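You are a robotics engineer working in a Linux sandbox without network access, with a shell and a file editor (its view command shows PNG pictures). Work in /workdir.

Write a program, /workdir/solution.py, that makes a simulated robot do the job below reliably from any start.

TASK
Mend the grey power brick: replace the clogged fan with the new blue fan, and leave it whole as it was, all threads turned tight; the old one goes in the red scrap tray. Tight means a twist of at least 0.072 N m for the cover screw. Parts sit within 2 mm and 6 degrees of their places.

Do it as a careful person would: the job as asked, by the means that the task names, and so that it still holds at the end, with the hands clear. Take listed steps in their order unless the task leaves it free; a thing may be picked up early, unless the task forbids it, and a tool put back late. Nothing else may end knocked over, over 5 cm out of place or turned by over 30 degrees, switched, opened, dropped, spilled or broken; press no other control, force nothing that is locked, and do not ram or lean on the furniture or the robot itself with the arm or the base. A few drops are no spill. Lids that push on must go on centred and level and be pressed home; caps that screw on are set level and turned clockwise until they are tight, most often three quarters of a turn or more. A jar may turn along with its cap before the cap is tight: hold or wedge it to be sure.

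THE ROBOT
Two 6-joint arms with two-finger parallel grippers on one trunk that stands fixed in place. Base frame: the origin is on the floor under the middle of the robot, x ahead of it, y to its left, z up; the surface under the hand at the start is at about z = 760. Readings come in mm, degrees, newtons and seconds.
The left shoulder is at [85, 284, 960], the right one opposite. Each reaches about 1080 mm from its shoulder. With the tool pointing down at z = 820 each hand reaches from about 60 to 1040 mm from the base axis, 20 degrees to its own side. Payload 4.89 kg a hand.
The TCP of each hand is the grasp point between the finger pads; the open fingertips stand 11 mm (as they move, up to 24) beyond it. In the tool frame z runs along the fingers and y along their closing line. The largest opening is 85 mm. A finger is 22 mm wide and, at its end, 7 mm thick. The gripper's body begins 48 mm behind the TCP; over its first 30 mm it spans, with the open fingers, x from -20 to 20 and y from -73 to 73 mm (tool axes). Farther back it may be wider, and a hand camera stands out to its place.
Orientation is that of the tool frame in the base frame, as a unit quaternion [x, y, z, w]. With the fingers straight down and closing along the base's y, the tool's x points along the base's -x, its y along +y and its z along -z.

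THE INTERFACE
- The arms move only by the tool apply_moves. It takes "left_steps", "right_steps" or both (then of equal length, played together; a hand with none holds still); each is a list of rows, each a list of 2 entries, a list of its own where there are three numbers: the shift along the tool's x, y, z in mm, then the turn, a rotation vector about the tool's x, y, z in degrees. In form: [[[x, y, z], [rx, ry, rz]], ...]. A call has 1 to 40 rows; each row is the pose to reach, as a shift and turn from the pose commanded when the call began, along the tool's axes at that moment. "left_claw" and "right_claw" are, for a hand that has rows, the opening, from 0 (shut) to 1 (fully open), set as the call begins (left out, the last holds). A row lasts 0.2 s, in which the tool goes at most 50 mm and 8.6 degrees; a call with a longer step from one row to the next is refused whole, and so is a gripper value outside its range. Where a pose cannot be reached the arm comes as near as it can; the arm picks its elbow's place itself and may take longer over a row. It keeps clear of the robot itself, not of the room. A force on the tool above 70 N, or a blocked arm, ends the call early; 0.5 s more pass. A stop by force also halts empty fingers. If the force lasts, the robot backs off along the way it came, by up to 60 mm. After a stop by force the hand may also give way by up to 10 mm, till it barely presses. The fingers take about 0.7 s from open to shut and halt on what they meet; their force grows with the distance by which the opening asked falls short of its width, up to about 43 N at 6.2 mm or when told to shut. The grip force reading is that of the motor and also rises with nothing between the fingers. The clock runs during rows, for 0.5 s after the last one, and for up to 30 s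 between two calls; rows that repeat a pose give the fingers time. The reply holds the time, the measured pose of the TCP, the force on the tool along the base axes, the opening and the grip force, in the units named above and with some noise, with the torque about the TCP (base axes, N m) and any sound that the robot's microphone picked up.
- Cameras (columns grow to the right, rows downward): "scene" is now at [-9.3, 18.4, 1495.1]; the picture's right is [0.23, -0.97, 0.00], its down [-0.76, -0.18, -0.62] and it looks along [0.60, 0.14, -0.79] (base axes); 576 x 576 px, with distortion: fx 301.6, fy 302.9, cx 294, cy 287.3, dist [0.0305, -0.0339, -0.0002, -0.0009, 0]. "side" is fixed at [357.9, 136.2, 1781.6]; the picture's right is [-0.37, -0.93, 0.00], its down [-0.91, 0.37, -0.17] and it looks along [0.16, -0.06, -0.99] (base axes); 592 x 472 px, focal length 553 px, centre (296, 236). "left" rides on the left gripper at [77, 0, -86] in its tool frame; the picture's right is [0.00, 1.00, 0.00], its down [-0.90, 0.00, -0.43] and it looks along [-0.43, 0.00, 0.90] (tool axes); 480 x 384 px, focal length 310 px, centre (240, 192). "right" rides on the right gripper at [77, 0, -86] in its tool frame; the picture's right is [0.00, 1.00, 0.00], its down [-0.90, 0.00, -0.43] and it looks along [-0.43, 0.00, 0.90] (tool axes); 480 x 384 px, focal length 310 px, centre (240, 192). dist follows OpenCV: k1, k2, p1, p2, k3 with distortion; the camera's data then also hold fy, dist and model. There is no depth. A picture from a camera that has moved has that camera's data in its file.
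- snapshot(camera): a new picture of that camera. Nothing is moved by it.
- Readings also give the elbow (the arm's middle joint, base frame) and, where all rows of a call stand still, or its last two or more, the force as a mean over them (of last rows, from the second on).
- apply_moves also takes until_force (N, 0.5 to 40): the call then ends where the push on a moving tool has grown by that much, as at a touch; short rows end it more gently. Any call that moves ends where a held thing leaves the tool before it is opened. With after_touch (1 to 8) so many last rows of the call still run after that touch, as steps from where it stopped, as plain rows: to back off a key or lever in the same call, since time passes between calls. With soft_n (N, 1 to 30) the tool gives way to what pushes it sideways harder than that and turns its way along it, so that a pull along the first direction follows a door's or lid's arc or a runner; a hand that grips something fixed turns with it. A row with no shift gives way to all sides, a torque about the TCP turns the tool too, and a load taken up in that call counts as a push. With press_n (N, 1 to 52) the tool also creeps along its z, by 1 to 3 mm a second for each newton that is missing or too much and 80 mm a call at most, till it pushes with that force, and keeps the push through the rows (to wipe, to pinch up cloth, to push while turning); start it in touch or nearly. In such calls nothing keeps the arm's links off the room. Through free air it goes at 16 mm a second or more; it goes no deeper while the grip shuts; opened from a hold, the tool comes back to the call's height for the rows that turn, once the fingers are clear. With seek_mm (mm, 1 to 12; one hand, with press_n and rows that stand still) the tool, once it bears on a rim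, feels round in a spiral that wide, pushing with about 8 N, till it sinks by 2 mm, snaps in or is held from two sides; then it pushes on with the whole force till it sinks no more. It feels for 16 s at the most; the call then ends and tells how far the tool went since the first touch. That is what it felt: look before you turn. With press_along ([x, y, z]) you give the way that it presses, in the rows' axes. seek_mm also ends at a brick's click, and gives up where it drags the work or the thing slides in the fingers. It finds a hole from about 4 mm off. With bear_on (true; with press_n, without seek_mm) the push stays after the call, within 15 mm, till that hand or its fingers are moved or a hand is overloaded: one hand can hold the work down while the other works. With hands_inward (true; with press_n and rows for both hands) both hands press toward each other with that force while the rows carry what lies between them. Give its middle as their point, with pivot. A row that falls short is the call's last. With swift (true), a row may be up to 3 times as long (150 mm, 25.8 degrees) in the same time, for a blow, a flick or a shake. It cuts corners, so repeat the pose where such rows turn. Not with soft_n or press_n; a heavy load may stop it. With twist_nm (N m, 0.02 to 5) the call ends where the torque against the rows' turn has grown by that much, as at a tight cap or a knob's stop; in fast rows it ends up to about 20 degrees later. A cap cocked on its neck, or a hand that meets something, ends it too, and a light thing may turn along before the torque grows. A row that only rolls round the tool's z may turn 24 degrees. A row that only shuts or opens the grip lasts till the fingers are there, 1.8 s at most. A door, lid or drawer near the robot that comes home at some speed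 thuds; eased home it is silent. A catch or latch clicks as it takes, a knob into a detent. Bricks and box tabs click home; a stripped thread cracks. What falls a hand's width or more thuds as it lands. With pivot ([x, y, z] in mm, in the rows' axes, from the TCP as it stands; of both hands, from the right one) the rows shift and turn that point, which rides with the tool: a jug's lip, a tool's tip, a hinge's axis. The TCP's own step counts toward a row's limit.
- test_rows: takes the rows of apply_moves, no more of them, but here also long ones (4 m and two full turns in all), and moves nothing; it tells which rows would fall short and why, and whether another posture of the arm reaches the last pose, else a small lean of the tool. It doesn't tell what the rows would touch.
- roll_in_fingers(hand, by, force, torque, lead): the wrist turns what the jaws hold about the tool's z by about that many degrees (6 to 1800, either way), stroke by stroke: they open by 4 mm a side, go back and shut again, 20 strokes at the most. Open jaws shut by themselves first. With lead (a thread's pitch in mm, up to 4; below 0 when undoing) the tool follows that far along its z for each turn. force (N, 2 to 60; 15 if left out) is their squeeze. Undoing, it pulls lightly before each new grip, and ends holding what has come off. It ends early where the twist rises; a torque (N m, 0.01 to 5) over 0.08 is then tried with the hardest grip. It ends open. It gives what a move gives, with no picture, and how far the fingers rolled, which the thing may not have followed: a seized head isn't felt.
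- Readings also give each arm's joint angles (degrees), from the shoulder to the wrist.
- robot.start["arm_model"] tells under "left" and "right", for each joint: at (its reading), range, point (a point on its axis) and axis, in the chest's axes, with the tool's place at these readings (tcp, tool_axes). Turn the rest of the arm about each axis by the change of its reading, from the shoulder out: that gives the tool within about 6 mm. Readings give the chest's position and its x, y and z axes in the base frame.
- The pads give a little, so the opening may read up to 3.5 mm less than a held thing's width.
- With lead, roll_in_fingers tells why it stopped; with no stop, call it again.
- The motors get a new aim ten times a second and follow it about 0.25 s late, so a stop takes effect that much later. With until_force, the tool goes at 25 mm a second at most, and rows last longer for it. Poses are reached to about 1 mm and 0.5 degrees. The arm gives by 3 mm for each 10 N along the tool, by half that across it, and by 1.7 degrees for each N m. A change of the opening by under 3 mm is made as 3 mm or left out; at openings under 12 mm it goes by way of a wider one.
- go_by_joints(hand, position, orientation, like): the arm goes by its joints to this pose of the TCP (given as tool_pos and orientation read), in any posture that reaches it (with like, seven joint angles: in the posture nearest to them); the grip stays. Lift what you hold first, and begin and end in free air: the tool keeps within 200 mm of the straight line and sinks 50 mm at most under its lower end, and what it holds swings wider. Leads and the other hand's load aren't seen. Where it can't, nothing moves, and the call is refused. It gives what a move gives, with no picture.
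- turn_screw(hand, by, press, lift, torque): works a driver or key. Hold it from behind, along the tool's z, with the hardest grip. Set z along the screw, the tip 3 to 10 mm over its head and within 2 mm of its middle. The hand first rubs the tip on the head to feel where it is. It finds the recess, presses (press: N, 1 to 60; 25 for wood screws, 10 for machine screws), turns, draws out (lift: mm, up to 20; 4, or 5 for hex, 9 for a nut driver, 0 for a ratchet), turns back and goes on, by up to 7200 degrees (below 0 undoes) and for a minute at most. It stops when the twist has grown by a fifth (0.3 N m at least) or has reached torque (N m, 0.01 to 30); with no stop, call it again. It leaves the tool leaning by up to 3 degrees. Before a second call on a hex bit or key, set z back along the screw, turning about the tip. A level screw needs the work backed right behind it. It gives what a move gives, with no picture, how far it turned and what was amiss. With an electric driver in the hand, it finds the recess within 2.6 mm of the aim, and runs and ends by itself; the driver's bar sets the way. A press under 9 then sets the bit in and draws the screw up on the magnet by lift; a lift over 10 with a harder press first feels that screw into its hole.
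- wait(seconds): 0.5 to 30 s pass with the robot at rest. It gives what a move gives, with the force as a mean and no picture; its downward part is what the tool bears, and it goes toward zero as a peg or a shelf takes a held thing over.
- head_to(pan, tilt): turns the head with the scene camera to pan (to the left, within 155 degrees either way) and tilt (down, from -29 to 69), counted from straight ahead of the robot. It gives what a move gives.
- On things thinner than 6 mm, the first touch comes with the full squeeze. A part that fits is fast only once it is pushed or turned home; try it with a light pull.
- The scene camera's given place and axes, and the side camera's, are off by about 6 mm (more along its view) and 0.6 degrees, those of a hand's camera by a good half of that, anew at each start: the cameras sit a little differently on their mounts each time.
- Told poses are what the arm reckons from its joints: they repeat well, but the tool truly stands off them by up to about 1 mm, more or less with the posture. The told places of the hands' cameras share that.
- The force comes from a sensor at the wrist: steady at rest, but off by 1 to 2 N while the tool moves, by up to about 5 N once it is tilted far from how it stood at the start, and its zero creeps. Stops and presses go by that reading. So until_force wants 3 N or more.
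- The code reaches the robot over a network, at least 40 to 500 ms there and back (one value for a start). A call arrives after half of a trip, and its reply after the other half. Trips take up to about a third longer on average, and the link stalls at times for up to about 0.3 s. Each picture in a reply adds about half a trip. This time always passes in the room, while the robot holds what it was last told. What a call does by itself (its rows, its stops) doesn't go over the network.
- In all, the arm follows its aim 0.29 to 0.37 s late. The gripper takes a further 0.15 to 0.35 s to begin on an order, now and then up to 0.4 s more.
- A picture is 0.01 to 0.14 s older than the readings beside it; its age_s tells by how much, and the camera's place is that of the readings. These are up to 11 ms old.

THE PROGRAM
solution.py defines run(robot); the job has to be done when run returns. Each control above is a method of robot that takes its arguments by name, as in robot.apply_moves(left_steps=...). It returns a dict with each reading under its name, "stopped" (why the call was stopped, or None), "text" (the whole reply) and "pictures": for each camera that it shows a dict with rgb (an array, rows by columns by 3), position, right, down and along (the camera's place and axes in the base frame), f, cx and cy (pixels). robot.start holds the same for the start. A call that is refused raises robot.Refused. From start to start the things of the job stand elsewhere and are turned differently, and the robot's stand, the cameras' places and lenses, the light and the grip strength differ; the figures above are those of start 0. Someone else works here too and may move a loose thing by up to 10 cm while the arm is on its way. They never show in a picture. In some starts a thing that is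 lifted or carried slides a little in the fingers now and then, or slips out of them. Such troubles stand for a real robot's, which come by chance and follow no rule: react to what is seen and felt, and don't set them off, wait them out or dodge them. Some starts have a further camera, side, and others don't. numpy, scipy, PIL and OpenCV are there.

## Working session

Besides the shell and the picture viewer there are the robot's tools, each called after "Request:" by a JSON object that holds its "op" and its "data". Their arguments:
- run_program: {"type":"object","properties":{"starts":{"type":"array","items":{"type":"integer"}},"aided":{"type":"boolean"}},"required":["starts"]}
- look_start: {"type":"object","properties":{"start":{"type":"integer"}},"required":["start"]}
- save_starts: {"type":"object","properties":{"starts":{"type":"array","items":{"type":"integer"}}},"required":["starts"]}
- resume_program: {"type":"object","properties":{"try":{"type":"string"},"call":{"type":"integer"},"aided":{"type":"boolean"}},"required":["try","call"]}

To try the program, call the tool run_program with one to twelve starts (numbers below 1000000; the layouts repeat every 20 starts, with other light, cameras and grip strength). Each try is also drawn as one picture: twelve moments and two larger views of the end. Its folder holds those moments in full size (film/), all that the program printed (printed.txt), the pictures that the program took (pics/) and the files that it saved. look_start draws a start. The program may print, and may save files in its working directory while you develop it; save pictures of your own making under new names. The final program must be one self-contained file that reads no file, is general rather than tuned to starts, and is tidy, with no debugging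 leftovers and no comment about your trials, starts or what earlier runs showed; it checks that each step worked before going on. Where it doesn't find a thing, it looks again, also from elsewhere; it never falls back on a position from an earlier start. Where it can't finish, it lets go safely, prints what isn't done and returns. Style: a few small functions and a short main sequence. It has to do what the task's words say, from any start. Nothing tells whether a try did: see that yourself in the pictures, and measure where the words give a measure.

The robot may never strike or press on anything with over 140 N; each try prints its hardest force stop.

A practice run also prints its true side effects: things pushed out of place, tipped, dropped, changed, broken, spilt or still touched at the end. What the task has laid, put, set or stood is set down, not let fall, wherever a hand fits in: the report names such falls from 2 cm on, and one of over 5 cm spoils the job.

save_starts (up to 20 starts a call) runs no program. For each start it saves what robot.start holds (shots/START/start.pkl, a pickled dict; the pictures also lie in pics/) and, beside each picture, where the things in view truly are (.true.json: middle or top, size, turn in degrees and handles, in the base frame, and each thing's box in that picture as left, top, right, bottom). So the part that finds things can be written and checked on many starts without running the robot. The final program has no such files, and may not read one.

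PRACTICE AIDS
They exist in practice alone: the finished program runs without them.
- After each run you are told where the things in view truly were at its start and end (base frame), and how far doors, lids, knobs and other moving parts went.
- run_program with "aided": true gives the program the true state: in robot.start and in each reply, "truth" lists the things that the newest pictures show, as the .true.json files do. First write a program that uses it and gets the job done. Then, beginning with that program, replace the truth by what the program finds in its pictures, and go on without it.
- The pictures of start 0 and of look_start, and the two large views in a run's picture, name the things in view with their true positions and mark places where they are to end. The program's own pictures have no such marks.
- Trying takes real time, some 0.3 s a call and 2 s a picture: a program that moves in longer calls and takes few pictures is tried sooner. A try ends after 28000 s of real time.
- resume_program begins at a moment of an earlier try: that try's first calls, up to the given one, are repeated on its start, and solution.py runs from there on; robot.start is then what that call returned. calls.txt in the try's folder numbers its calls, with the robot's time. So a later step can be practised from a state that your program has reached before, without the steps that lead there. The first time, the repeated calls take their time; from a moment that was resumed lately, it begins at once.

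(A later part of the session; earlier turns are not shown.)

```bash
cd /workdir && cat src/a_vision.py
```

```text
"""Replace the clogged fan of the grey power brick. Lengths are in mm, angles in degrees.

A part's pose is [x, y, z, yaw, pitch, roll] of the middle of its top face.
"""
from collections import namedtuple
from contextlib import suppress
from itertools import product

import cv2
import numpy as np
from scipy.optimize import least_squares
from scipy.spatial.transform import Rotation

# ---------------------------------------------------------------- the parts

# A rounded rectangle on a part's top. Its edge is "flat" (seen from all sides), "rim" or "hole"
# (true only where the wall below it faces away from the camera) or None (too vague to measure).
Patch = namedtuple("Patch", "colour half corner edge at", defaults=(None, (0, 0)))
# period: the turn after which it looks alike; depth: how far below its top the fingertips grip;
# seat: where its top belongs, from the middle of the brick's foot, with x toward the fan's end;
# text: an inked and a blank patch that tell which way round it lies.
Model = namedtuple("Model", "name size height period patches depth seat text", defaults=(None,) * 3)

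WOOD, GREY, PAPER = (140, 60, 8), (112, 114, 116), (178, 175, 162)
DARK, BLACK = (38, 38, 38), (14, 14, 16)
SCREWS = [(76, 20), (-76, -20), (76, -20), (-76, 20)]


def disc(colour, radius, edge=None, at=(0, 0)):
    return Patch(colour, (radius, radius), radius, edge, at)


def fan_model(name, frame, blades):
    holes = [disc(BLACK, 1.9, "flat", at) for at in product((16, -16), repeat=2)]
    patches = [Patch(frame, (20, 20), 3, "rim"), disc(blades, 17.5), disc(PAPER, 7.85, "flat"), *holes]
    text = Patch(BLACK, (4.5, 1), 0, at=(0, 2)), Patch(PAPER, (2.5, 0.5), 0, at=(0, 5.3))
    return Model(name, (40, 40), 10, 90, patches, 8.7, (35.5, 0, 40), text)


COVER = Model("cover", (170, 58), 21, 180, [
    Patch(GREY, (85, 29), 4, "rim"), Patch(PAPER, (48, 20), 0, "flat"), Patch((140, 138, 130), (44, 16), 0)],
    10, (0, 0, 48), (Patch(BLACK, (16, 4), 0, at=(-27, 13)), Patch(PAPER, (7, 4), 0, at=(0, 13))))
BRICK = COVER._replace(name="power brick", height=48, depth=40)
CASE = Model("open case", (170, 58), 29.7, 360, [
    Patch(GREY, (85, 29), 4, "rim"), Patch((35, 38, 35), (82, 26), 1.5, "flat"),
    Patch((140, 115, 30), (11, 14), 2, at=(-8, 0)), disc(PAPER, 7, at=(-40, -8)),
    *[disc(GREY, 5.3, "flat", at) for at in SCREWS], *[disc(BLACK, 2.5, "flat", at) for at in SCREWS]],
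    seat=(0, 0, 29.7))
HOOD = Model("fan hood", (78, 45), 8.5, 360, [
    Patch(DARK, (9, 15), 0, "rim", (-30, 0)), Patch(DARK, (22.9, 22.6), 1.5, "rim"),
    disc((100, 42, 8), 15.8, "hole")], 6.5, (36.3, 0, 44.6))
OLD_FAN = fan_model("clogged fan", (45, 42, 38), (62, 52, 42))
NEW_FAN = fan_model("new fan", (28, 55, 118), (105, 105, 110))
TRAY = Model("scrap tray", (110, 85), 22, 180, [Patch((118, 37, 34), (55, 42.5), 6)])


# ---------------------------------------------------------------- seeing

def wrap(angle, period=360):
    return (angle + period / 2) % period - period / 2


def heading(yaw):
    return np.array([np.cos(np.radians(yaw)), np.sin(np.radians(yaw)), 0.0])


def attitude(pose):
    return Rotation.from_euler("ZYX", pose[3:], degrees=True)


def place(pose, points):
    """Base-frame places of points given in a part's own frame."""
    return pose[:3] + np.asarray(points, float) @ attitude(pose).as_matrix().T


def local(pose, points):
    """Base-frame points in a part's own frame."""
    return (points - pose[:3]) @ attitude(pose).as_matrix()


def level(position, yaw):
    return np.array([*position, yaw, 0, 0], float)


def apart(a, b):
    """The distance on the desk's plane."""
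    return np.hypot(a[..., 0] - b[..., 0], a[..., 1] - b[..., 1])


def best_of(fits):
    return max(fits, key=lambda fit: fit[0])


def project(picture, points):
    offset = points - picture["position"]
    depth = np.maximum(offset @ picture["along"], 1.0)
    x, y = offset @ picture["right"] / depth, offset @ picture["down"] / depth
    if "dist" in picture:
        k1, k2, p1, p2, k3 = picture["dist"]
        r2 = np.minimum(x * x + y * y, 2.2)
        gain = 1 + r2 * (k1 + r2 * (k2 + r2 * k3))
        x, y = (x * gain + 2 * p1 * x * y + p2 * (r2 + 2 * x * x),
                y * gain + p1 * (r2 + 2 * y * y) + 2 * p2 * x * y)
    return np.stack([picture["cx"] + picture["f"] * x,
                     picture["cy"] + picture.get("fy", picture["f"]) * y], -1)


def remount(picture, mount):
    """The picture with its camera shifted and turned by mount, along the camera's own axes."""
    axes = np.column_stack([picture["right"], picture["down"], picture["along"]])
    right, down, along = (axes @ Rotation.from_rotvec(mount[3:], degrees=True).as_matrix()).T
    return dict(picture, position=picture["position"] + axes @ mount[:3],
                right=right, down=down, along=along)


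def colours(picture, points):
    """The colours seen at these points; mid grey outside the picture."""
    pixels = project(picture, points).astype(np.float32)
    return cv2.remap(np.float32(picture["rgb"]), pixels[..., 0], pixels[..., 1], cv2.INTER_CUBIC,
                     borderValue=(70, 60, 50)).clip(0, 255)


def grid(half_x, half_y, step):
    nx, ny = round(half_x / step), round(half_y / step)
    x, y = np.meshgrid(np.arange(-nx, nx + 1) * step, np.arange(-ny, ny + 1) * step)
    return np.stack([x, y, np.zeros(x.shape)], -1)


def features(rgb):
    """Two tints and a brightness that depend little on the light."""
    red, green, blue = np.moveaxis(np.asarray(rgb, np.float32), -1, 0)
    total = red + green + blue + 20
    return np.stack([(red - blue) / total, 1.6 * (green - blue) / total - 0.4 * (red - blue) / total,
                     0.45 * np.log(total)], -1)


def inside(patch, points):
    """How deep the points lie inside the patch."""
    q = np.abs(points[..., :2] - patch.at) - patch.half + patch.corner
    return patch.corner - np.linalg.norm(np.maximum(q, 0), axis=-1) - np.minimum(q.max(-1), 0)


def paint(model, points, blur):
    rgb = np.zeros(points.shape) + WOOD
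    for patch in model.patches:
        rgb += (patch.colour - rgb) * np.clip(0.5 + inside(patch, points) / blur, 0, 1)[..., None]
    return rgb


def match(picture, model, around, radius, swing=180):
    """The best likeness of the model within radius and swing of a pose: (score, pose)."""
    step = model.size[1] / 30 + np.linalg.norm(around[:3] - picture["position"]) / picture["f"] / 2
    half = np.array(model.size) / 2 + 4 + model.size[1] / 13
    pattern = features(paint(model, grid(*half, step), 2 * step))
    tint = pattern.mean((0, 1))
    pattern -= tint
    reach = radius + np.hypot(*half)
    view = features(colours(picture, around[:3] + grid(reach, reach, step)))
    size = 2 * np.round((half + radius) / step).astype(int) + 1
    rows, columns = pattern.shape[:2]
    swing, turn = min(swing, model.period / 2), min(np.degrees(1.6 * step / half.max()), 11)
    best = (-1.0, around)
    for yaw in around[3] + np.linspace(-swing, swing, 2 * int(np.ceil(swing / turn)) + 1):
        axes = np.column_stack([heading(yaw), heading(yaw + 90)])[:2]
        warp = np.column_stack([axes, len(view) // 2 - axes @ (size // 2)])
        turned = cv2.warpAffine(view, warp, tuple(size), flags=cv2.INTER_LINEAR | cv2.WARP_INVERSE_MAP,
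                                borderMode=cv2.BORDER_REPLICATE)
        shared = cv2.matchTemplate(turned, pattern, cv2.TM_CCORR) / (rows * columns)
        mean, square = (cv2.blur(a, (columns, rows))[rows // 2:-(rows // 2), columns // 2:-(columns // 2)]
                        for a in (turned, turned ** 2))
        spread = (square - mean ** 2).sum(-1) + (pattern ** 2).sum(-1).mean()
        score = 2 * shared / (spread + ((mean - tint)[..., :2] ** 2).sum(-1))
        _, top, _, where = cv2.minMaxLoc(score)
        if top > best[0]:
            shift = axes @ (np.array(where) - np.array(score.shape[::-1]) // 2) * step
            best = (top, level([*(around[:2] + shift), around[2]], yaw))
    return best


def outline(model):
    """Points along the model's edges, with normals, colour steps and the side their wall faces."""
    points, normals, walls = [], [], []
    for patch in model.patches:
        if patch.edge is None:
            continue
        straight = np.array(patch.half) - patch.corner
        arc = int(np.ceil(patch.corner * 1.5)) if patch.corner == min(patch.half) else 0
        for side in range(4):
            out, along = heading(90 * side), heading(90 * side + 90)
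            middle, length = np.array([*patch.at, 0]), straight[(side + 1) % 2]
            spots = [(out * patch.half[side % 2] + along * t, out)
                     for t in np.arange(1 - length, length, 2.0)]
            spots += [(heading(a) * patch.corner, heading(a))
                      for a in 90 * (side + np.arange(arc) / max(arc, 1))]
            points += [middle + spot for spot, _ in spots]
            normals += [normal for _, normal in spots]
            walls += [{"flat": 0, "rim": 1, "hole": -1}[patch.edge]] * len(spots)
    points, normals, walls = np.array(points), np.array(normals), np.array(walls)
    steps = paint(model, points + 0.7 * normals, 0.1) - paint(model, points - 0.7 * normals, 0.1)
    contrast = np.linalg.norm(steps, axis=1)
    keep = contrast > 25
    return points[keep], normals[keep], steps[keep] / contrast[keep, None], walls[keep]


def trace(picture, model, pose, span):
    """Find the model's edges within span of where the pose puts them.

    Gives the model's points, their pixels, the directions across the edges there (toward the
    brighter side) and the number of points that were looked for.
    """
    points, normals, steps, walls = outline(model)
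    spots, across = place(pose, points), attitude(pose).apply(normals)
    rays = spots - picture["position"]
    away = (across * rays).sum(1) / np.linalg.norm(rays, axis=1)
    pixels = project(picture, spots)
    keep = (walls * away >= -0.01) & (pixels > 3).all(1)
    keep &= (pixels < np.array(picture["rgb"].shape[1::-1]) - 4).all(1)
    if keep.sum() < 12:
        return points[:0], pixels[:0], pixels[:0], len(points)
    points, spots, across, steps, pixels = (a[keep] for a in (points, spots, across, steps, pixels))
    pace = np.median(np.linalg.norm(rays, axis=1)) / picture["f"] / 2
    offsets = np.arange(-np.ceil(span / pace) - 2, np.ceil(span / pace) + 3) * pace
    profile = (colours(picture, spots[:, None] + offsets[:, None] * across[:, None]) * steps[:, None]).sum(-1)
    slope = cv2.GaussianBlur(np.gradient(profile, axis=1), (0, 0), 1.2, sigmaY=0.01)
    peak = (slope * (1 - 0.4 * (offsets / offsets[-1]) ** 2))[:, 1:-1].argmax(1) + 1
    before, top, after = (slope[np.arange(len(slope)), peak + i] for i in (-1, 0, 1))
    shift = offsets[peak] + pace * np.clip(0.5 * (after - before) / (2 * top - before - after + 1e-6), -1, 1)
    tangent = project(picture, spots + np.cross([0, 0, 0.1], across)) - pixels
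    facing = tangent[:, ::-1] * [1, -1] / np.linalg.norm(tangent, axis=1)[:, None]
    facing *= np.where(steps.sum(1) > 0, 1, -1)[:, None]
    found = (top > 1.5) & (top >= np.maximum(before, after))
    return points[found], project(picture, spots + shift[:, None] * across)[found], facing[found], keep.sum()


def misfit(picture, edges, pose, bleed):
    """Pixels between traced and modelled edges; bright areas may bleed over dark ones."""
    points, pixels, facing, _ = edges
    return ((project(picture, place(pose, points)) - pixels) * facing).sum(1) - bleed


def refine(picture, model, pose, lift=3.0, tilt=0.0, spans=(7, 7, 3.5, 1.8, 0.9)):
    """Fit the pose to the edges; its height may give by about lift, its level by about tilt.

    Gives the share of the edges that agree, and the pose.
    """
    give = np.array([30, 30, lift, 30, tilt + 1e-3, tilt + 1e-3, 0.3])
    change = np.zeros(7)
    for span in spans:
        edges = trace(picture, model, pose + (change * give)[:6], span)
        if len(edges[0]) < 12:
            return 0.0, pose

        def errors(c):
            return np.append(misfit(picture, edges, pose + (c * give)[:6], c[6] * give[6]), 0.5 * c)
        change = least_squares(errors, change, loss="cauchy", f_scale=0.5 * span, x_scale="jac").x
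    return (np.abs(errors(change)[:-7]) < 0.7).sum() / edges[3], pose + (change * give)[:6]


def measure(picture, model, guess, radius=30, swing=180):
    """The exact pose of a level part near the guess, or None; the camera may sit off along its view."""
    fits = []
    for rise in (0, 8, -8):
        score, pose = match(picture, model, guess + [0, 0, rise, 0, 0, 0], radius, swing)
        agreement, pose = refine(picture, model, pose)
        if min(score, agreement) > 0.3 and score + agreement > 0.9 and abs(pose[2] - guess[2]) < 16:
            fits.append((agreement, pose))
            if agreement > 0.7:
                break
    return best_of(fits)[1] if fits else None


def calibrate(pictures, model, pose):
    """The mount that makes one hand's pictures of a part agree best: (agreement, mount)."""
    traced = []
    for picture in pictures:
        own = measure(picture, model, pose, 18, 4)
        own = refine(picture, model, pose if own is None else own, tilt=0.5, spans=(1.8, 0.9))[1]
        traced.append(trace(picture, model, own, 0.9))

    def errors(c):
        moved = pose + [c[6], c[7], 0, c[8], 0, 0]
        return np.concatenate([misfit(remount(picture, c[:6]), edges, moved, c[9])
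                               for picture, edges in zip(pictures, traced)] + [c[:3] / 10, c[3:6]])
    change = np.zeros(10)
    for scale in (5, 0.4):
        change = least_squares(errors, change, loss="cauchy", f_scale=scale).x
    return (np.abs(errors(change)[:-6]) < 0.7).sum() / sum(edges[3] for edges in traced), change[:6]


def read_way_round(picture, model, pose):
    """The pose turned so that the part's print reads along its x."""
    def ink(turned):
        inked, blank = (colours(picture, place(turned, grid(*patch.half, 0.5) + [*patch.at, 0])).mean()
                        for patch in model.text)
        return inked / blank
    return min((level(pose[:3], pose[3] + turn) for turn in range(0, 360, model.period)), key=ink)


def match_askew(picture, model, guess):
    """The best fit of a part that may lie tilted and higher than the guess: (agreement, pose)."""
    fits = []
    for rise in range(0, 50, 12):
        pose = match(picture, model, level(guess[:3] + [0, 0, rise], guess[3]), 80, 50)[1]
        fits += [refine(picture, model, pose + [0, 0, 0, 0, *tilts], lift=10, tilt=10, spans=(5, 2.5, 1.2))
                 for tilts in ((0, 0), (18, 0), (-18, 0), (0, 22), (0, -22))]
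    fits.sort(key=lambda fit: -fit[0])
    return best_of(refine(picture, model, pose, 10, 10, (3.5, 1.8, 0.9)) for _, pose in fits[:6])


def likenesses(picture, model, around):
    """The two places in a wide picture that look most like the model, as far as they do."""
    picture = dict(picture, rgb=picture["rgb"].copy())
    for _ in range(2):
        score, pose = match(picture, model, around, 750)
        if score < 0.48:
            return
        yield pose
        cover = project(picture, place(pose, grid(*np.array(model.size) * 0.6, 4))).reshape(-1, 2)
        cv2.fillConvexPoly(picture["rgb"], cv2.convexHull(np.int32(cover)), WOOD)


class DeskMap:
    """Where the desk is bare, from the hand's pictures; each spot is taken from the steepest view."""
    STEP = 4

    def __init__(self, pictures, middle):
        self.points = middle + grid(440, 440, self.STEP)
        self.bare = np.zeros(self.points.shape[:2], bool)
        nearest = np.full(self.bare.shape, np.inf)
        for picture in pictures:
            smooth = dict(picture, rgb=cv2.GaussianBlur(picture["rgb"], (0, 0), 1.5))
            red, green, blue = np.moveaxis(colours(smooth, self.points), -1, 0)
            warmth = red - blue
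            wood = (warmth > 0.55 * (red + blue + 10)) & (abs(green - blue - 0.4 * warmth) < 0.24 * warmth)
            column, row = np.moveaxis(project(picture, self.points) - [picture["cx"], picture["cy"]], -1, 0)
            clear_of_fingers = (abs(column) < 235) & (abs(row) < 188) & ((row < 40) | (abs(column) < 80))
            distance = np.where(clear_of_fingers, apart(self.points, picture["position"]), np.inf)
            self.bare, nearest = np.where(distance < nearest, wood, self.bare), np.minimum(distance, nearest)

    def mark(self, model, pose, bare):
        """Note that a part has left this pose, or has come to lie there."""
        within = abs(local(pose, self.points)[..., :2]) < np.array(model.size) / 2 + (10 if bare else 0)
        self.bare[within.all(-1)] = bare

    def room(self, points):
        """How far these points are from anything on the desk and from its edge."""
        distance = cv2.distanceTransform(np.uint8(self.bare), cv2.DIST_L2, 5) * self.STEP
        cells = np.float32(np.atleast_2d(points)[..., :2] - self.points[0, 0, :2]) / self.STEP
        return cv2.remap(distance, cells[..., 0], cells[..., 1], cv2.INTER_LINEAR)

    def room_round(self, model, yaw):
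        """The room that would be left round a part, for each spot of the map."""
        length, width = model.size
        spine = np.linspace(-0.5, 0.5, 5) * (length - width)
        return np.min([self.room(self.points + t * heading(yaw)) for t in spine], 0) - width / 2

    def best(self, merit):
        return self.points.reshape(-1, 3)[merit.argmax()]
```

```bash
cd /workdir && cat src/b_hand.py
```

```text
# ---------------------------------------------------------------- moving

UP = np.array([0.0, 0.0, 1.0])
DESK, HIGH = 760, 1050      # roughly the desk's height, and a height that clears what stands on it


class Trouble(Exception):
    """A step could not be done."""


class Slipped(Exception):
    """A part has left the fingers; the argument is where it was last."""


def pointing(yaw, pitch=0):
    """Fingers down, the hand's camera looking toward yaw; a negative pitch leans the tips that way."""
    return Rotation.from_euler("ZY", [yaw, 180 + pitch], degrees=True)


def finger_length(opening):
    """How far the fingertips stand beyond the TCP."""
    return np.sqrt(57.15 ** 2 - (opening / 2 - 5.5) ** 2) - 32.9


class Hand:
    """One arm with its gripper and camera."""

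    def __init__(self, robot, side):
        self.robot, self.side, self.sign = robot, side, 1 if side == "left" else -1
        self.base = np.add(robot.start["chest position"], robot.start["arm_model"][side]["point"][0])
        self.reply, self.heard = robot.start, ""
        self.aim, self.pitch = self.position, 0
        self.mount, self.other = np.zeros(6), None
        self.load, self.hold = None, None       # the model of the part held, and its pose in the hand
        self.tare = 0                           # the force that was read before it was taken

    def read(self, name):
        return self.reply[f"{self.side}_{name}"]

    @property
    def position(self):
        return np.array(self.read("tool_pos"), float)

    @property
    def axes(self):
        return Rotation.from_quat(self.read("orientation"))

    @property
    def force(self):
        return self.read("contact_force")[2]

    @property
    def yaw(self):
        """The heading, counted on through the wrist's whole range."""
        joints = self.read("joint angles")
        across = self.axes.apply([0, 1, 0])
        rough = self.sign * (joints[6] - joints[0])
        return rough + wrap(np.degrees(np.arctan2(-across[0], across[1])) - rough)

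    def picture(self):
        if self.load:
            self.reply = self.robot.wait(seconds=0.5)
        return remount(self.robot.snapshot(camera=self.side)["pictures"][self.side], self.mount)

    def ahead(self, position):
        """The heading with the wrist in the middle of its range."""
        x, y = position[:2] - self.base[:2]
        return np.degrees(np.arctan2(y, x) + self.sign * np.arcsin(134 / np.hypot(x, y)))

    def nearest(self, yaw, position, period=360):
        """Of the headings that equal yaw, the easiest for the wrist."""
        return self.ahead(position) + wrap(yaw - self.ahead(position), period)

    def strain(self, yaw, position):
        """How far this heading turns the wrist; it goes to 175."""
        return abs(wrap(yaw - self.ahead(position)))

    def spare(self, position, yaw=0, pitch=0):
        """How much farther from the shoulder, or nearer to it, the tool could go."""
        wrist = position - 242 * pointing(yaw, pitch).apply(UP)
        limit = np.hypot(np.sqrt(817 ** 2 - (wrist[..., 2] - self.base[2]) ** 2) + 100, 134)
        return np.minimum(limit - apart(wrist, self.base), apart(wrist, self.base) - 260)

    def within_reach(self, position):
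        """The position, drawn toward the shoulder as far as need be."""
        out = (position - self.base) * [1, 1, 0] / apart(position, self.base)
        return position + out * min(self.spare(position) - 10, 0) * np.sign(apart(position, self.base) - 500)

    def send(self, rows, goal, opening=None, **options):
        """Play rows that end at goal, after setting the opening; tells whether they were stopped."""
        if opening is not None:
            rows, options[f"{self.side}_claw"] = [np.zeros((2, 3)), *rows], opening / 85
        options[f"{self.side}_steps"] = np.array(rows, float).tolist()
        last = self.load and self.load_pose()
        self.reply = self.robot.apply_moves(**options)
        self.heard += str(self.reply.get("heard", ""))
        stopped = self.reply["stopped"] is not None
        adrift = stopped or "press_n" in options or np.linalg.norm(self.position - goal) > 3
        trust = 1 if adrift else min(0.3 + np.linalg.norm(goal - self.aim) / 300, 1)
        self.aim = goal + trust * (self.position - goal)
        if self.load and (self.read("opening") < self.load.size[1] - 8 or "left the tool" in self.reply["text"]):
            now, self.load = self.load_pose(), None
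            raise Slipped(now + (last - now) * min(25 / (apart(last, now) + 1), 0.5))
        return stopped

    def move(self, goal, yaw=None, pitch=None, opening=None, pace=(100, 24), **options):
        """Go straight to a pose, by so many mm and degrees a row; tells whether it was stopped."""
        first, start = self.yaw, self.axes
        turn = 0 if yaw is None else yaw - first
        self.pitch = self.pitch if pitch is None else pitch
        shift = start.inv().apply(goal - self.aim)
        lean = (pointing(first, self.pitch).inv() * start).as_rotvec(degrees=True)
        need = np.array([np.linalg.norm(shift), abs(turn) + np.linalg.norm(lean)])
        count = int(np.clip(np.ceil((need / pace).max()), 1, 38))
        rows = []
        for share in np.arange(1, count + 1) / count:
            lean_left = Rotation.from_rotvec((1 - share) * lean, degrees=True)
            target = pointing(first + share * turn, self.pitch) * lean_left
            rows.append((share * shift, (start.inv() * target).as_rotvec(degrees=True)))
        if (need / count > (48, 8.4)).any():
            rows, options["swift"] = rows + rows[-1:], True
        return self.send(rows, goal, opening, **options)

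    def open(self, opening):
        self.send([], self.aim, opening)

    def roll(self, by, sink, pace, **options):
        """Shut the fingers and turn them clockwise; tells whether they were stopped."""
        count = int(np.ceil(abs(by) / pace))
        rows = [np.array([sink * UP, by * UP]) * row / count for row in range(1, count + 1)]
        return self.send(rows, self.aim - sink * UP, 0, **options)

    def fly(self, goal, yaw, pitch=0, opening=None):
        """Go to a pose in free air, high over the desk if the hand is empty and the way is long."""
        if self.load is None and apart(goal, self.aim) > 200:
            if self.aim[2] < HIGH - 20:
                self.move(self.within_reach(np.array([*self.aim[:2], HIGH])))
            self.move(self.within_reach(np.array([*goal[:2], max(goal[2], HIGH)])), yaw, pitch)
        for _ in range(3):
            if self.move(goal, yaw, pitch, opening, (30, 12) if self.load else (100, 24)):
                break
            if np.linalg.norm(self.position - goal) < 4 and abs(self.yaw - yaw) < 3:
                return
        raise Trouble(f"the {self.side} arm is blocked")

    def give_way(self, target):
        """Draw the empty hand back to its own side of a place."""
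        x, y = target[:2] - self.base[:2]
        aside = self.base + 340 * heading(np.degrees(np.arctan2(y, x)) + 75 * self.sign) + 140 * UP
        if self.load is None and apart(aside, self.aim) > 170:
            self.fly(aside, self.ahead(aside))

    def travel(self, goal, yaw, pitch=0, opening=None):
        self.other.give_way(goal)
        self.fly(goal, yaw, pitch, opening)

    def feel_down(self, z, beyond=4):
        """Sink till the tool bears on something, but only so far beyond z; tells how far above z it is."""
        free, (x, y, _) = self.force, self.aim
        touched = self.aim[2] > z + 7 and self.move(np.array([x, y, z + 6]), pace=(5, 8), until_force=8)
        for _ in range(3):
            if touched and self.force > free - 1:
                break
            touched = self.move(np.array([x, y, z - beyond]), pace=(1, 8), until_force=4)
            if not touched:
                break
        return self.position[2] - z

    def wiggle(self, along, across):
        """Run one small loop under a light push, so that the load finds its way into a seat."""
        rows = [[(along * np.sin(a + 1.6), across * np.sin(a), 0), (0, 0, across * np.sin(2 * a))]
                for a in np.linspace(0, 2 * np.pi, 14)]
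        self.send(rows + [np.zeros((2, 3))] * 2, self.aim, press_n=3.5)

    def line_up(self, seen, goal, points):
        """Nudge the load, just seen at a pose, till these points of it lie where the goal has them."""
        offset, tilt = self.axes.inv().apply(seen[:3] - self.position), self.axes.inv() * attitude(seen)
        for limit in np.linspace(0.3, 0.7, 16):
            now = self.axes * tilt
            off = place(goal, points) - self.position - self.axes.apply(offset) - now.apply(points)
            if np.linalg.norm(off * [1, 1, 0.3], axis=1).max() < limit:
                break
            step = 0.7 * np.array([off.mean(0), (attitude(goal) * now.inv()).as_rotvec(degrees=True)])
            self.send([self.axes.inv().apply(step)], self.position + step[0])

    def grip(self, model, pose, yaw, spot=None, pitch=0):
        """Take a part across its width; tells whether the fingers have it."""
        width = model.size[1]
        spot = pose[:3] + (finger_length(width) - model.depth) * UP if spot is None else spot
        self.travel(spot - 55 * pointing(yaw, pitch).apply(UP), yaw, pitch, width + 14)
        self.tare = self.force
        if not self.move(spot, yaw, pace=(5, 8), until_force=8):
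            self.open(0)
            if -4.5 < self.read("opening") - width < 2:
                self.note_load(model, pose)
                return True
        self.release(width + 14)
        return False

    def release(self, opening, back=55):
        """Open the fingers and draw them back."""
        self.load = None
        self.move(self.aim - back * pointing(self.yaw, self.pitch).apply(UP), opening=opening, pace=(25, 8))

    def note_load(self, model, pose):
        self.load = model
        self.hold = level(local(level(self.position, self.yaw), pose[:3]), pose[3] - self.yaw)

    def load_pose(self):
        return level(place(level(self.position, self.yaw), self.hold[:3]), self.yaw + self.hold[3])

    def raise_load(self, top, pace=10):
        """Lift the load till its top is at this height."""
        self.move(np.array([*self.aim[:2], top - self.hold[2]]), pace=(pace, 8))

    def carry(self, goal):
        """Bring the load over a pose; gives the height of the TCP that would set it there."""
        yaw = self.ahead(goal) + np.clip(wrap(goal[3] - self.hold[3] - self.ahead(goal)), -170, 170)
        x, y, z = place(level(goal[:3], yaw), -self.hold[:3])
        self.travel(np.array([x, y, self.aim[2]]), yaw, self.pitch)
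        return z
```

```bash
cd /workdir && sed -n 1,300p src/c_job.py
```

```text
# ---------------------------------------------------------------- finding

class Job:
    """The hands and what is known of the workplace."""

    def __init__(self, robot):
        self.robot = robot
        self.hands = left, right = Hand(robot, "left"), Hand(robot, "right")
        left.other, right.other = right, left
        self.worker = None          # the hand that does the fine work
        self.desk, self.map = DESK, None
        self.brick = self.home = None       # the pose of the brick's foot, now and at first
        self.loose = {NEW_FAN.name: None, TRAY.name: None}      # poses of what lies on the desk
        self.fallen = {}            # where parts were last known that may lie anyhow

    def seat(self, model):
        return level(place(self.brick, model.seat), self.brick[3])

    def on_desk(self, model, pose):
        return level([*pose[:2], self.desk + model.height], pose[3])

    def hand_for(self, pose):
        """The worker if it reaches the place well, else the hand that is nearer."""
        spare = {hand: hand.spare(pose[:3] + 70 * UP) for hand in self.hands}
        return self.worker if spare.get(self.worker, 0) > 20 else max(spare, key=spare.get)


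def look(hand, pose, height):
    """A picture from the long side of a part, with the TCP at that height."""
    yaw = hand.nearest(pose[3] + 90, pose, 180)
    ahead = 42 - 0.3 * (height - pose[2] - 65)
    hand.travel(hand.within_reach(np.array([*pose[:2], height]) + ahead * heading(yaw)), yaw,
                opening=85 if hand.read("opening") < 80 else None)
    return hand.picture()


def learn_mount(hand, model, top):
    """Find from several views of a part how the hand's camera sits; tells whether they agree."""
    pictures, first = [], hand.nearest(top[3], top, 90) - 90
    first -= 90 * (first > hand.ahead(top) - 90)
    for turn, offset in ((0, (25, 0, 85)), (90, (25, 0, 85)), (180, (25, 0, 85)), (270, (25, 0, 85)),
                         (180, (45, 55, 110)), (180, (-15, -55, 110)), (180, (25, 0, 160))):
        yaw = hand.ahead(top) + np.clip(first + turn - hand.ahead(top), -160, 160)
        hand.travel(hand.within_reach(place(level(top[:3], yaw), offset)), yaw)
        pictures.append(hand.picture())
    agreement, change = calibrate(pictures, model, top)
    if agreement > 0.45:
        hand.mount = hand.mount + change
    return agreement > 0.45


def locate(hand, model, guess, unsure=False):
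    """The exact pose of a part that lies level within a hand's length of the guess, or None."""
    misses = 0
    for _ in range(6):
        if unsure or misses or model is TRAY:
            score, guess = match(look(hand, guess, HIGH), model, guess, 135)
            if score < 0.42 or model is TRAY:
                return guess if score > 0.42 else None
        pose = measure(look(hand, guess, guess[2] + 65), model, guess)
        if pose is None:
            misses += 1
            if misses + unsure > 1:
                return None
            continue
        near = apart(pose, guess) < 15 and abs(wrap(pose[3] - guess[3], model.period)) < 20
        guess, unsure, misses = level([*pose[:2], guess[2]], pose[3]), False, 0
        if not hand.mount.any():
            learn_mount(hand, model, guess)
        elif near:
            return guess
    return None


def views(job):
    """Wide pictures of the desk, from ever new places."""
    start = job.robot.start
    yield start["pictures"]["scene"]
    pan, tilt = start["head pan, tilt"]
    for share, turn in ((0.35, 0), (0, 30), (-0.3, -30)):
        job.robot.head_to(pan=pan + turn, tilt=tilt)
        for hand in job.hands:
            own, other = (np.array([*start[f"{h.side}_tool_pos"][:2], HIGH]) for h in (hand, hand.other))
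            spot = own + share * (other - own)
            spot = hand.within_reach(spot + 100 * heading(hand.ahead(spot)))
            hand.travel(spot, hand.ahead(spot), opening=85)
            yield hand.picture()
            yield job.robot.snapshot(camera="scene")["pictures"]["scene"]


def search(job, model):
    """The hand that has found the part somewhere on the desk, and its pose."""
    for picture in views(job):
        for guess in likenesses(picture, model, job.on_desk(model, level([500, 0, 0], 0))):
            hand = job.hand_for(guess)
            pose = locate(hand, model, guess, unsure=True) if hand.spare(guess[:3]) > -80 else None
            if pose is not None:
                return hand, pose
    raise Trouble(f"the {model.name} is not to be seen")


def find(job, model, hand=None):
    """The hand that looks at a loose part, and its pose; it is looked for first where it was last."""
    pose = guess = job.loose.get(model.name)
    if guess is not None:
        hand = hand if hand and hand.spare(guess[:3] + 70 * UP) > 20 else job.hand_for(guess)
        pose = locate(hand, model, guess)
    if pose is None:
        hand, pose = search(job, model)
    job.loose[model.name] = pose
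    job.map.mark(model, pose, bare=False)
    return hand, pose


def look_at_brick(job, model, hand=None):
    """Measure anew where the brick stands, by its cover or by its open case."""
    pose = locate(hand or job.worker, model, job.seat(model))
    if pose is None:
        pose = search(job, model)[1]
    if apart(pose, job.brick) > 10:
        job.map.mark(BRICK, job.brick, bare=True)
    job.brick = level([*pose[:2], job.desk], job.brick[3] + wrap(pose[3] - job.brick[3], model.period))
    job.map.mark(BRICK, job.brick, bare=False)


def survey(job):
    """Find the brick, choose the hand that faces away from its fan's end and map the desk round it."""
    hand, top = search(job, BRICK)
    top = read_way_round(hand.picture(), BRICK, top)
    job.brick = job.home = level([*top[:2], job.desk], top[3])
    job.worker = job.hands[int(heading(top[3])[1] > 0)]
    hand, pictures = job.hand_for(top), []
    yaw = hand.ahead(top)
    for offset in ((0, 0), (90, 160), (-130, 160), (-130, -160), (90, -160)):
        spot = hand.within_reach(place(level([*top[:2], HIGH], yaw), (*offset, 0)))
        hand.travel(spot, hand.ahead(spot))
        pictures.append(hand.picture())
    job.map = DeskMap(pictures, job.brick[:3])


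def get_bearings(job):
    """Feel the brick's height, and set the worker's camera right for this place."""
    hand = job.worker
    for _ in range(3):
        look_at_brick(job, BRICK)
        top = job.seat(BRICK)
        hand.travel(top[:3] + 45 * UP, hand.yaw, opening=0)
        job.desk += hand.feel_down(top[2] + finger_length(0) - 2) - 2
        job.brick[2], top[2] = job.desk, job.desk + BRICK.height
        hand.release(85, 30)
        if learn_mount(hand, BRICK, top):
            return
    raise Trouble("the views of the brick do not agree")


# ---------------------------------------------------------------- carrying

CARRY = 48                  # loads are carried just high enough to clear the open brick
HOVER = 15                  # the cover is let go this far over its seat: held, it jolts as its screws take
END_GRIP, END_LEAN = (79, 0, 26), -30       # where the second hand holds the case, and its lean


def free_spot(job, model, hands):
    """A roomy pose on the desk, near the brick but off the holding hand's way, that the hands reach."""
    points = job.map.points
    along, across, _ = np.moveaxis(local(job.brick, points), -1, 0)
    merit = -apart(points, job.brick)
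    merit[(along > 0) & (along < 130 + model.size[0] / 2) & (abs(across) < 70 + model.size[0] / 2)] -= 1000
    for hand in hands:
        merit[hand.spare(points + 90 * UP) < 35 + 4 * abs(hand.pitch)] -= 3000
    merits = {turn: merit + 12 * np.minimum(job.map.room_round(model, job.brick[3] + turn), 42) - abs(turn) / 2
              for turn in (0, 30, -30, 60, -60, 90)}
    turn = max(merits, key=lambda t: merits[t].max())
    spot = job.map.best(merits[turn])
    if job.map.room(spot).min() < model.size[1] / 2 + 10:
        raise Trouble(f"there is no room for the {model.name}")
    return job.on_desk(model, level(spot, job.brick[3] + turn))


def lift(job, hand):
    hand.raise_load(job.desk + CARRY + hand.load.height)


def put_aside(job, hand, next_hand=None):
    """Set the load down on bare desk."""
    model = hand.load
    for tries_left in (2, 1, 0):
        spot = free_spot(job, model, (hand, next_hand or hand))
        gap = hand.feel_down(hand.carry(spot), beyond=15)
        job.map.mark(model, spot, bare=False)
        if gap < 12 or not tries_left:
            break
        lift(job, hand)
    job.loose[model.name] = job.on_desk(model, hand.load_pose())
    hand.release(model.size[1] + 14)


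def drag_clear(job, hand, model, pose):
    """Slide a part by its top to where the fingers get round it."""
    room = job.map.room_round(model, pose[3])
    shift = (job.map.best(6 * np.minimum(room, 24) - apart(job.map.points, pose)) - pose[:3]) * [1, 1, 0]
    hand.travel(pose[:3] + 65 * UP, hand.nearest(pose[3] + 90, pose, 180), opening=24)
    if hand.feel_down(pose[2] + finger_length(24)) > -3:
        hand.move(hand.aim + shift, pace=(4, 8), press_n=6)
    hand.release(24, 60)
    job.loose[model.name] = job.on_desk(model, level(pose[:3] + shift, pose[3]))


def pick_up(job, model, hand, goal):
    """Lift a part off the desk, if possible so that this hand can bring it to the goal as it lies."""
    taker, pose = find(job, model, hand)
    if model in (NEW_FAN, COVER):
        pose = read_way_round(taker.picture(), model, pose)
    job.map.mark(model, pose, bare=True)
    job.map.mark(BRICK, job.brick, bare=False)

    def merit(turn):
        fingers = place(level(pose[:3], pose[3] + turn), [(0, side * (model.size[1] / 2 + 9), 0) for side in (1, -1)])
        strains = [taker.strain(end[3] + turn, end) for end in (pose, goal)]
        return strains[0] < 170, min(job.map.room(fingers).min(), 11), turn % 180 == 0, -max(strains)
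    turn = max(range(0, 360, min(model.period, 180)), key=merit)
    if merit(turn)[1] < 6:
        return drag_clear(job, taker, model, pose)
    if not taker.grip(model, pose, taker.nearest(pose[3] + turn, pose)):
        job.fallen[model.name] = job.loose.pop(model.name)
        return None
    del job.loose[model.name]
    lift(job, taker)
    return taker


def take_out(job, model):
    """Lift a part out of the brick; the other hand holds the case while the hood is pulled off its clips."""
    hand, holder = job.worker, job.worker.other
    look_at_brick(job, BRICK if model is COVER else CASE)
    seat, end = job.seat(model), place(job.brick, END_GRIP)
    if model is HOOD:
        gripped = (holder.grip(CASE, job.seat(CASE), holder.nearest(seat[3] + 180, end), end, END_LEAN)
                   and hand.grip(model, seat, hand.nearest(seat[3], seat), place(job.brick, (26, 0, 60)), -15))
    else:
        gripped = hand.grip(model, seat, hand.nearest(seat[3], seat, 180))
    try:
        if gripped:
            hand.raise_load(job.desk + CARRY + model.height + 9 * (model is HOOD), pace=2)
            if hand.tare - hand.force < 4:      # the case has not come along
                return hand
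            hand.feel_down(seat[2] - hand.hold[2] + HOVER * (model is COVER))
            hand.release(model.size[1] + 14)
    finally:
        if holder.load:
            holder.release(72, 120)
    job.fallen[model.name] = seat
    return None


def rescue(job, model):
    """See how a fallen part lies, and lift it unless it lies flat on the desk or in its seat."""
    last, seat = job.fallen.pop(model.name), job.seat(model)
    hand = job.hand_for(last)
    agreement, pose = match_askew(look(hand, last, job.desk + 150), model, job.on_desk(model, last))
    if agreement < 0.4:
        if apart(last, seat) > 40:
            job.loose[model.name] = job.on_desk(model, last)
    elif pose[2] < job.desk + model.height + 3 and abs(pose[4:]).max() < 5:
        job.loose[model.name] = job.on_desk(model, pose)
        if apart(pose, last) < 3:       # it has not moved, so the fingers may have had no room
            drag_clear(job, hand, model, job.loose[model.name])
    elif apart(pose, seat) < (12 if model is COVER else 3):
        if model is COVER:              # its screws will have caught their threads
            undo_screws(job, turns=[5])
    elif hand.grip(model, pose, hand.nearest(pose[3], pose, min(model.period, 180))):
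        hand.raise_load(max(job.desk + CARRY + model.height, pose[2] + 25))
        return hand
    else:
        drag_clear(job, hand, model, pose)
        job.fallen[model.name] = job.loose.pop(model.name)
    return None


def put_in_tray(job, hand):
    """Set the load on the tray's floor and see that it lies there."""
    model, tray = hand.load, job.loose[TRAY.name]
    yaw = hand.nearest(tray[3] + 90, tray, 180) + hand.hold[3]
    if not -2.5 < hand.feel_down(hand.carry(level([*tray[:2], job.desk + 4 + model.height], yaw))) < 10:
        lift(job, hand)
        return False
    job.fallen[model.name] = pose = hand.load_pose()
    hand.release(model.size[1] + 14)
    return (abs(local(find(job, TRAY, hand)[1], pose[:3])[:2]) < (34, 22)).all()


def measure_load(hand, picture):
    """The load's pose, if it is seen to sit level and at its depth in the fingers."""
    model, expected = hand.load, hand.load_pose()
    agreement, pose = best_of(refine(picture, model, first, tilt=3, spans=(3.5, 1.8, 0.9))
                              for first in (expected, match(picture, model, expected, 10, 8)[1]))
    if agreement < 0.45:
        return None
```

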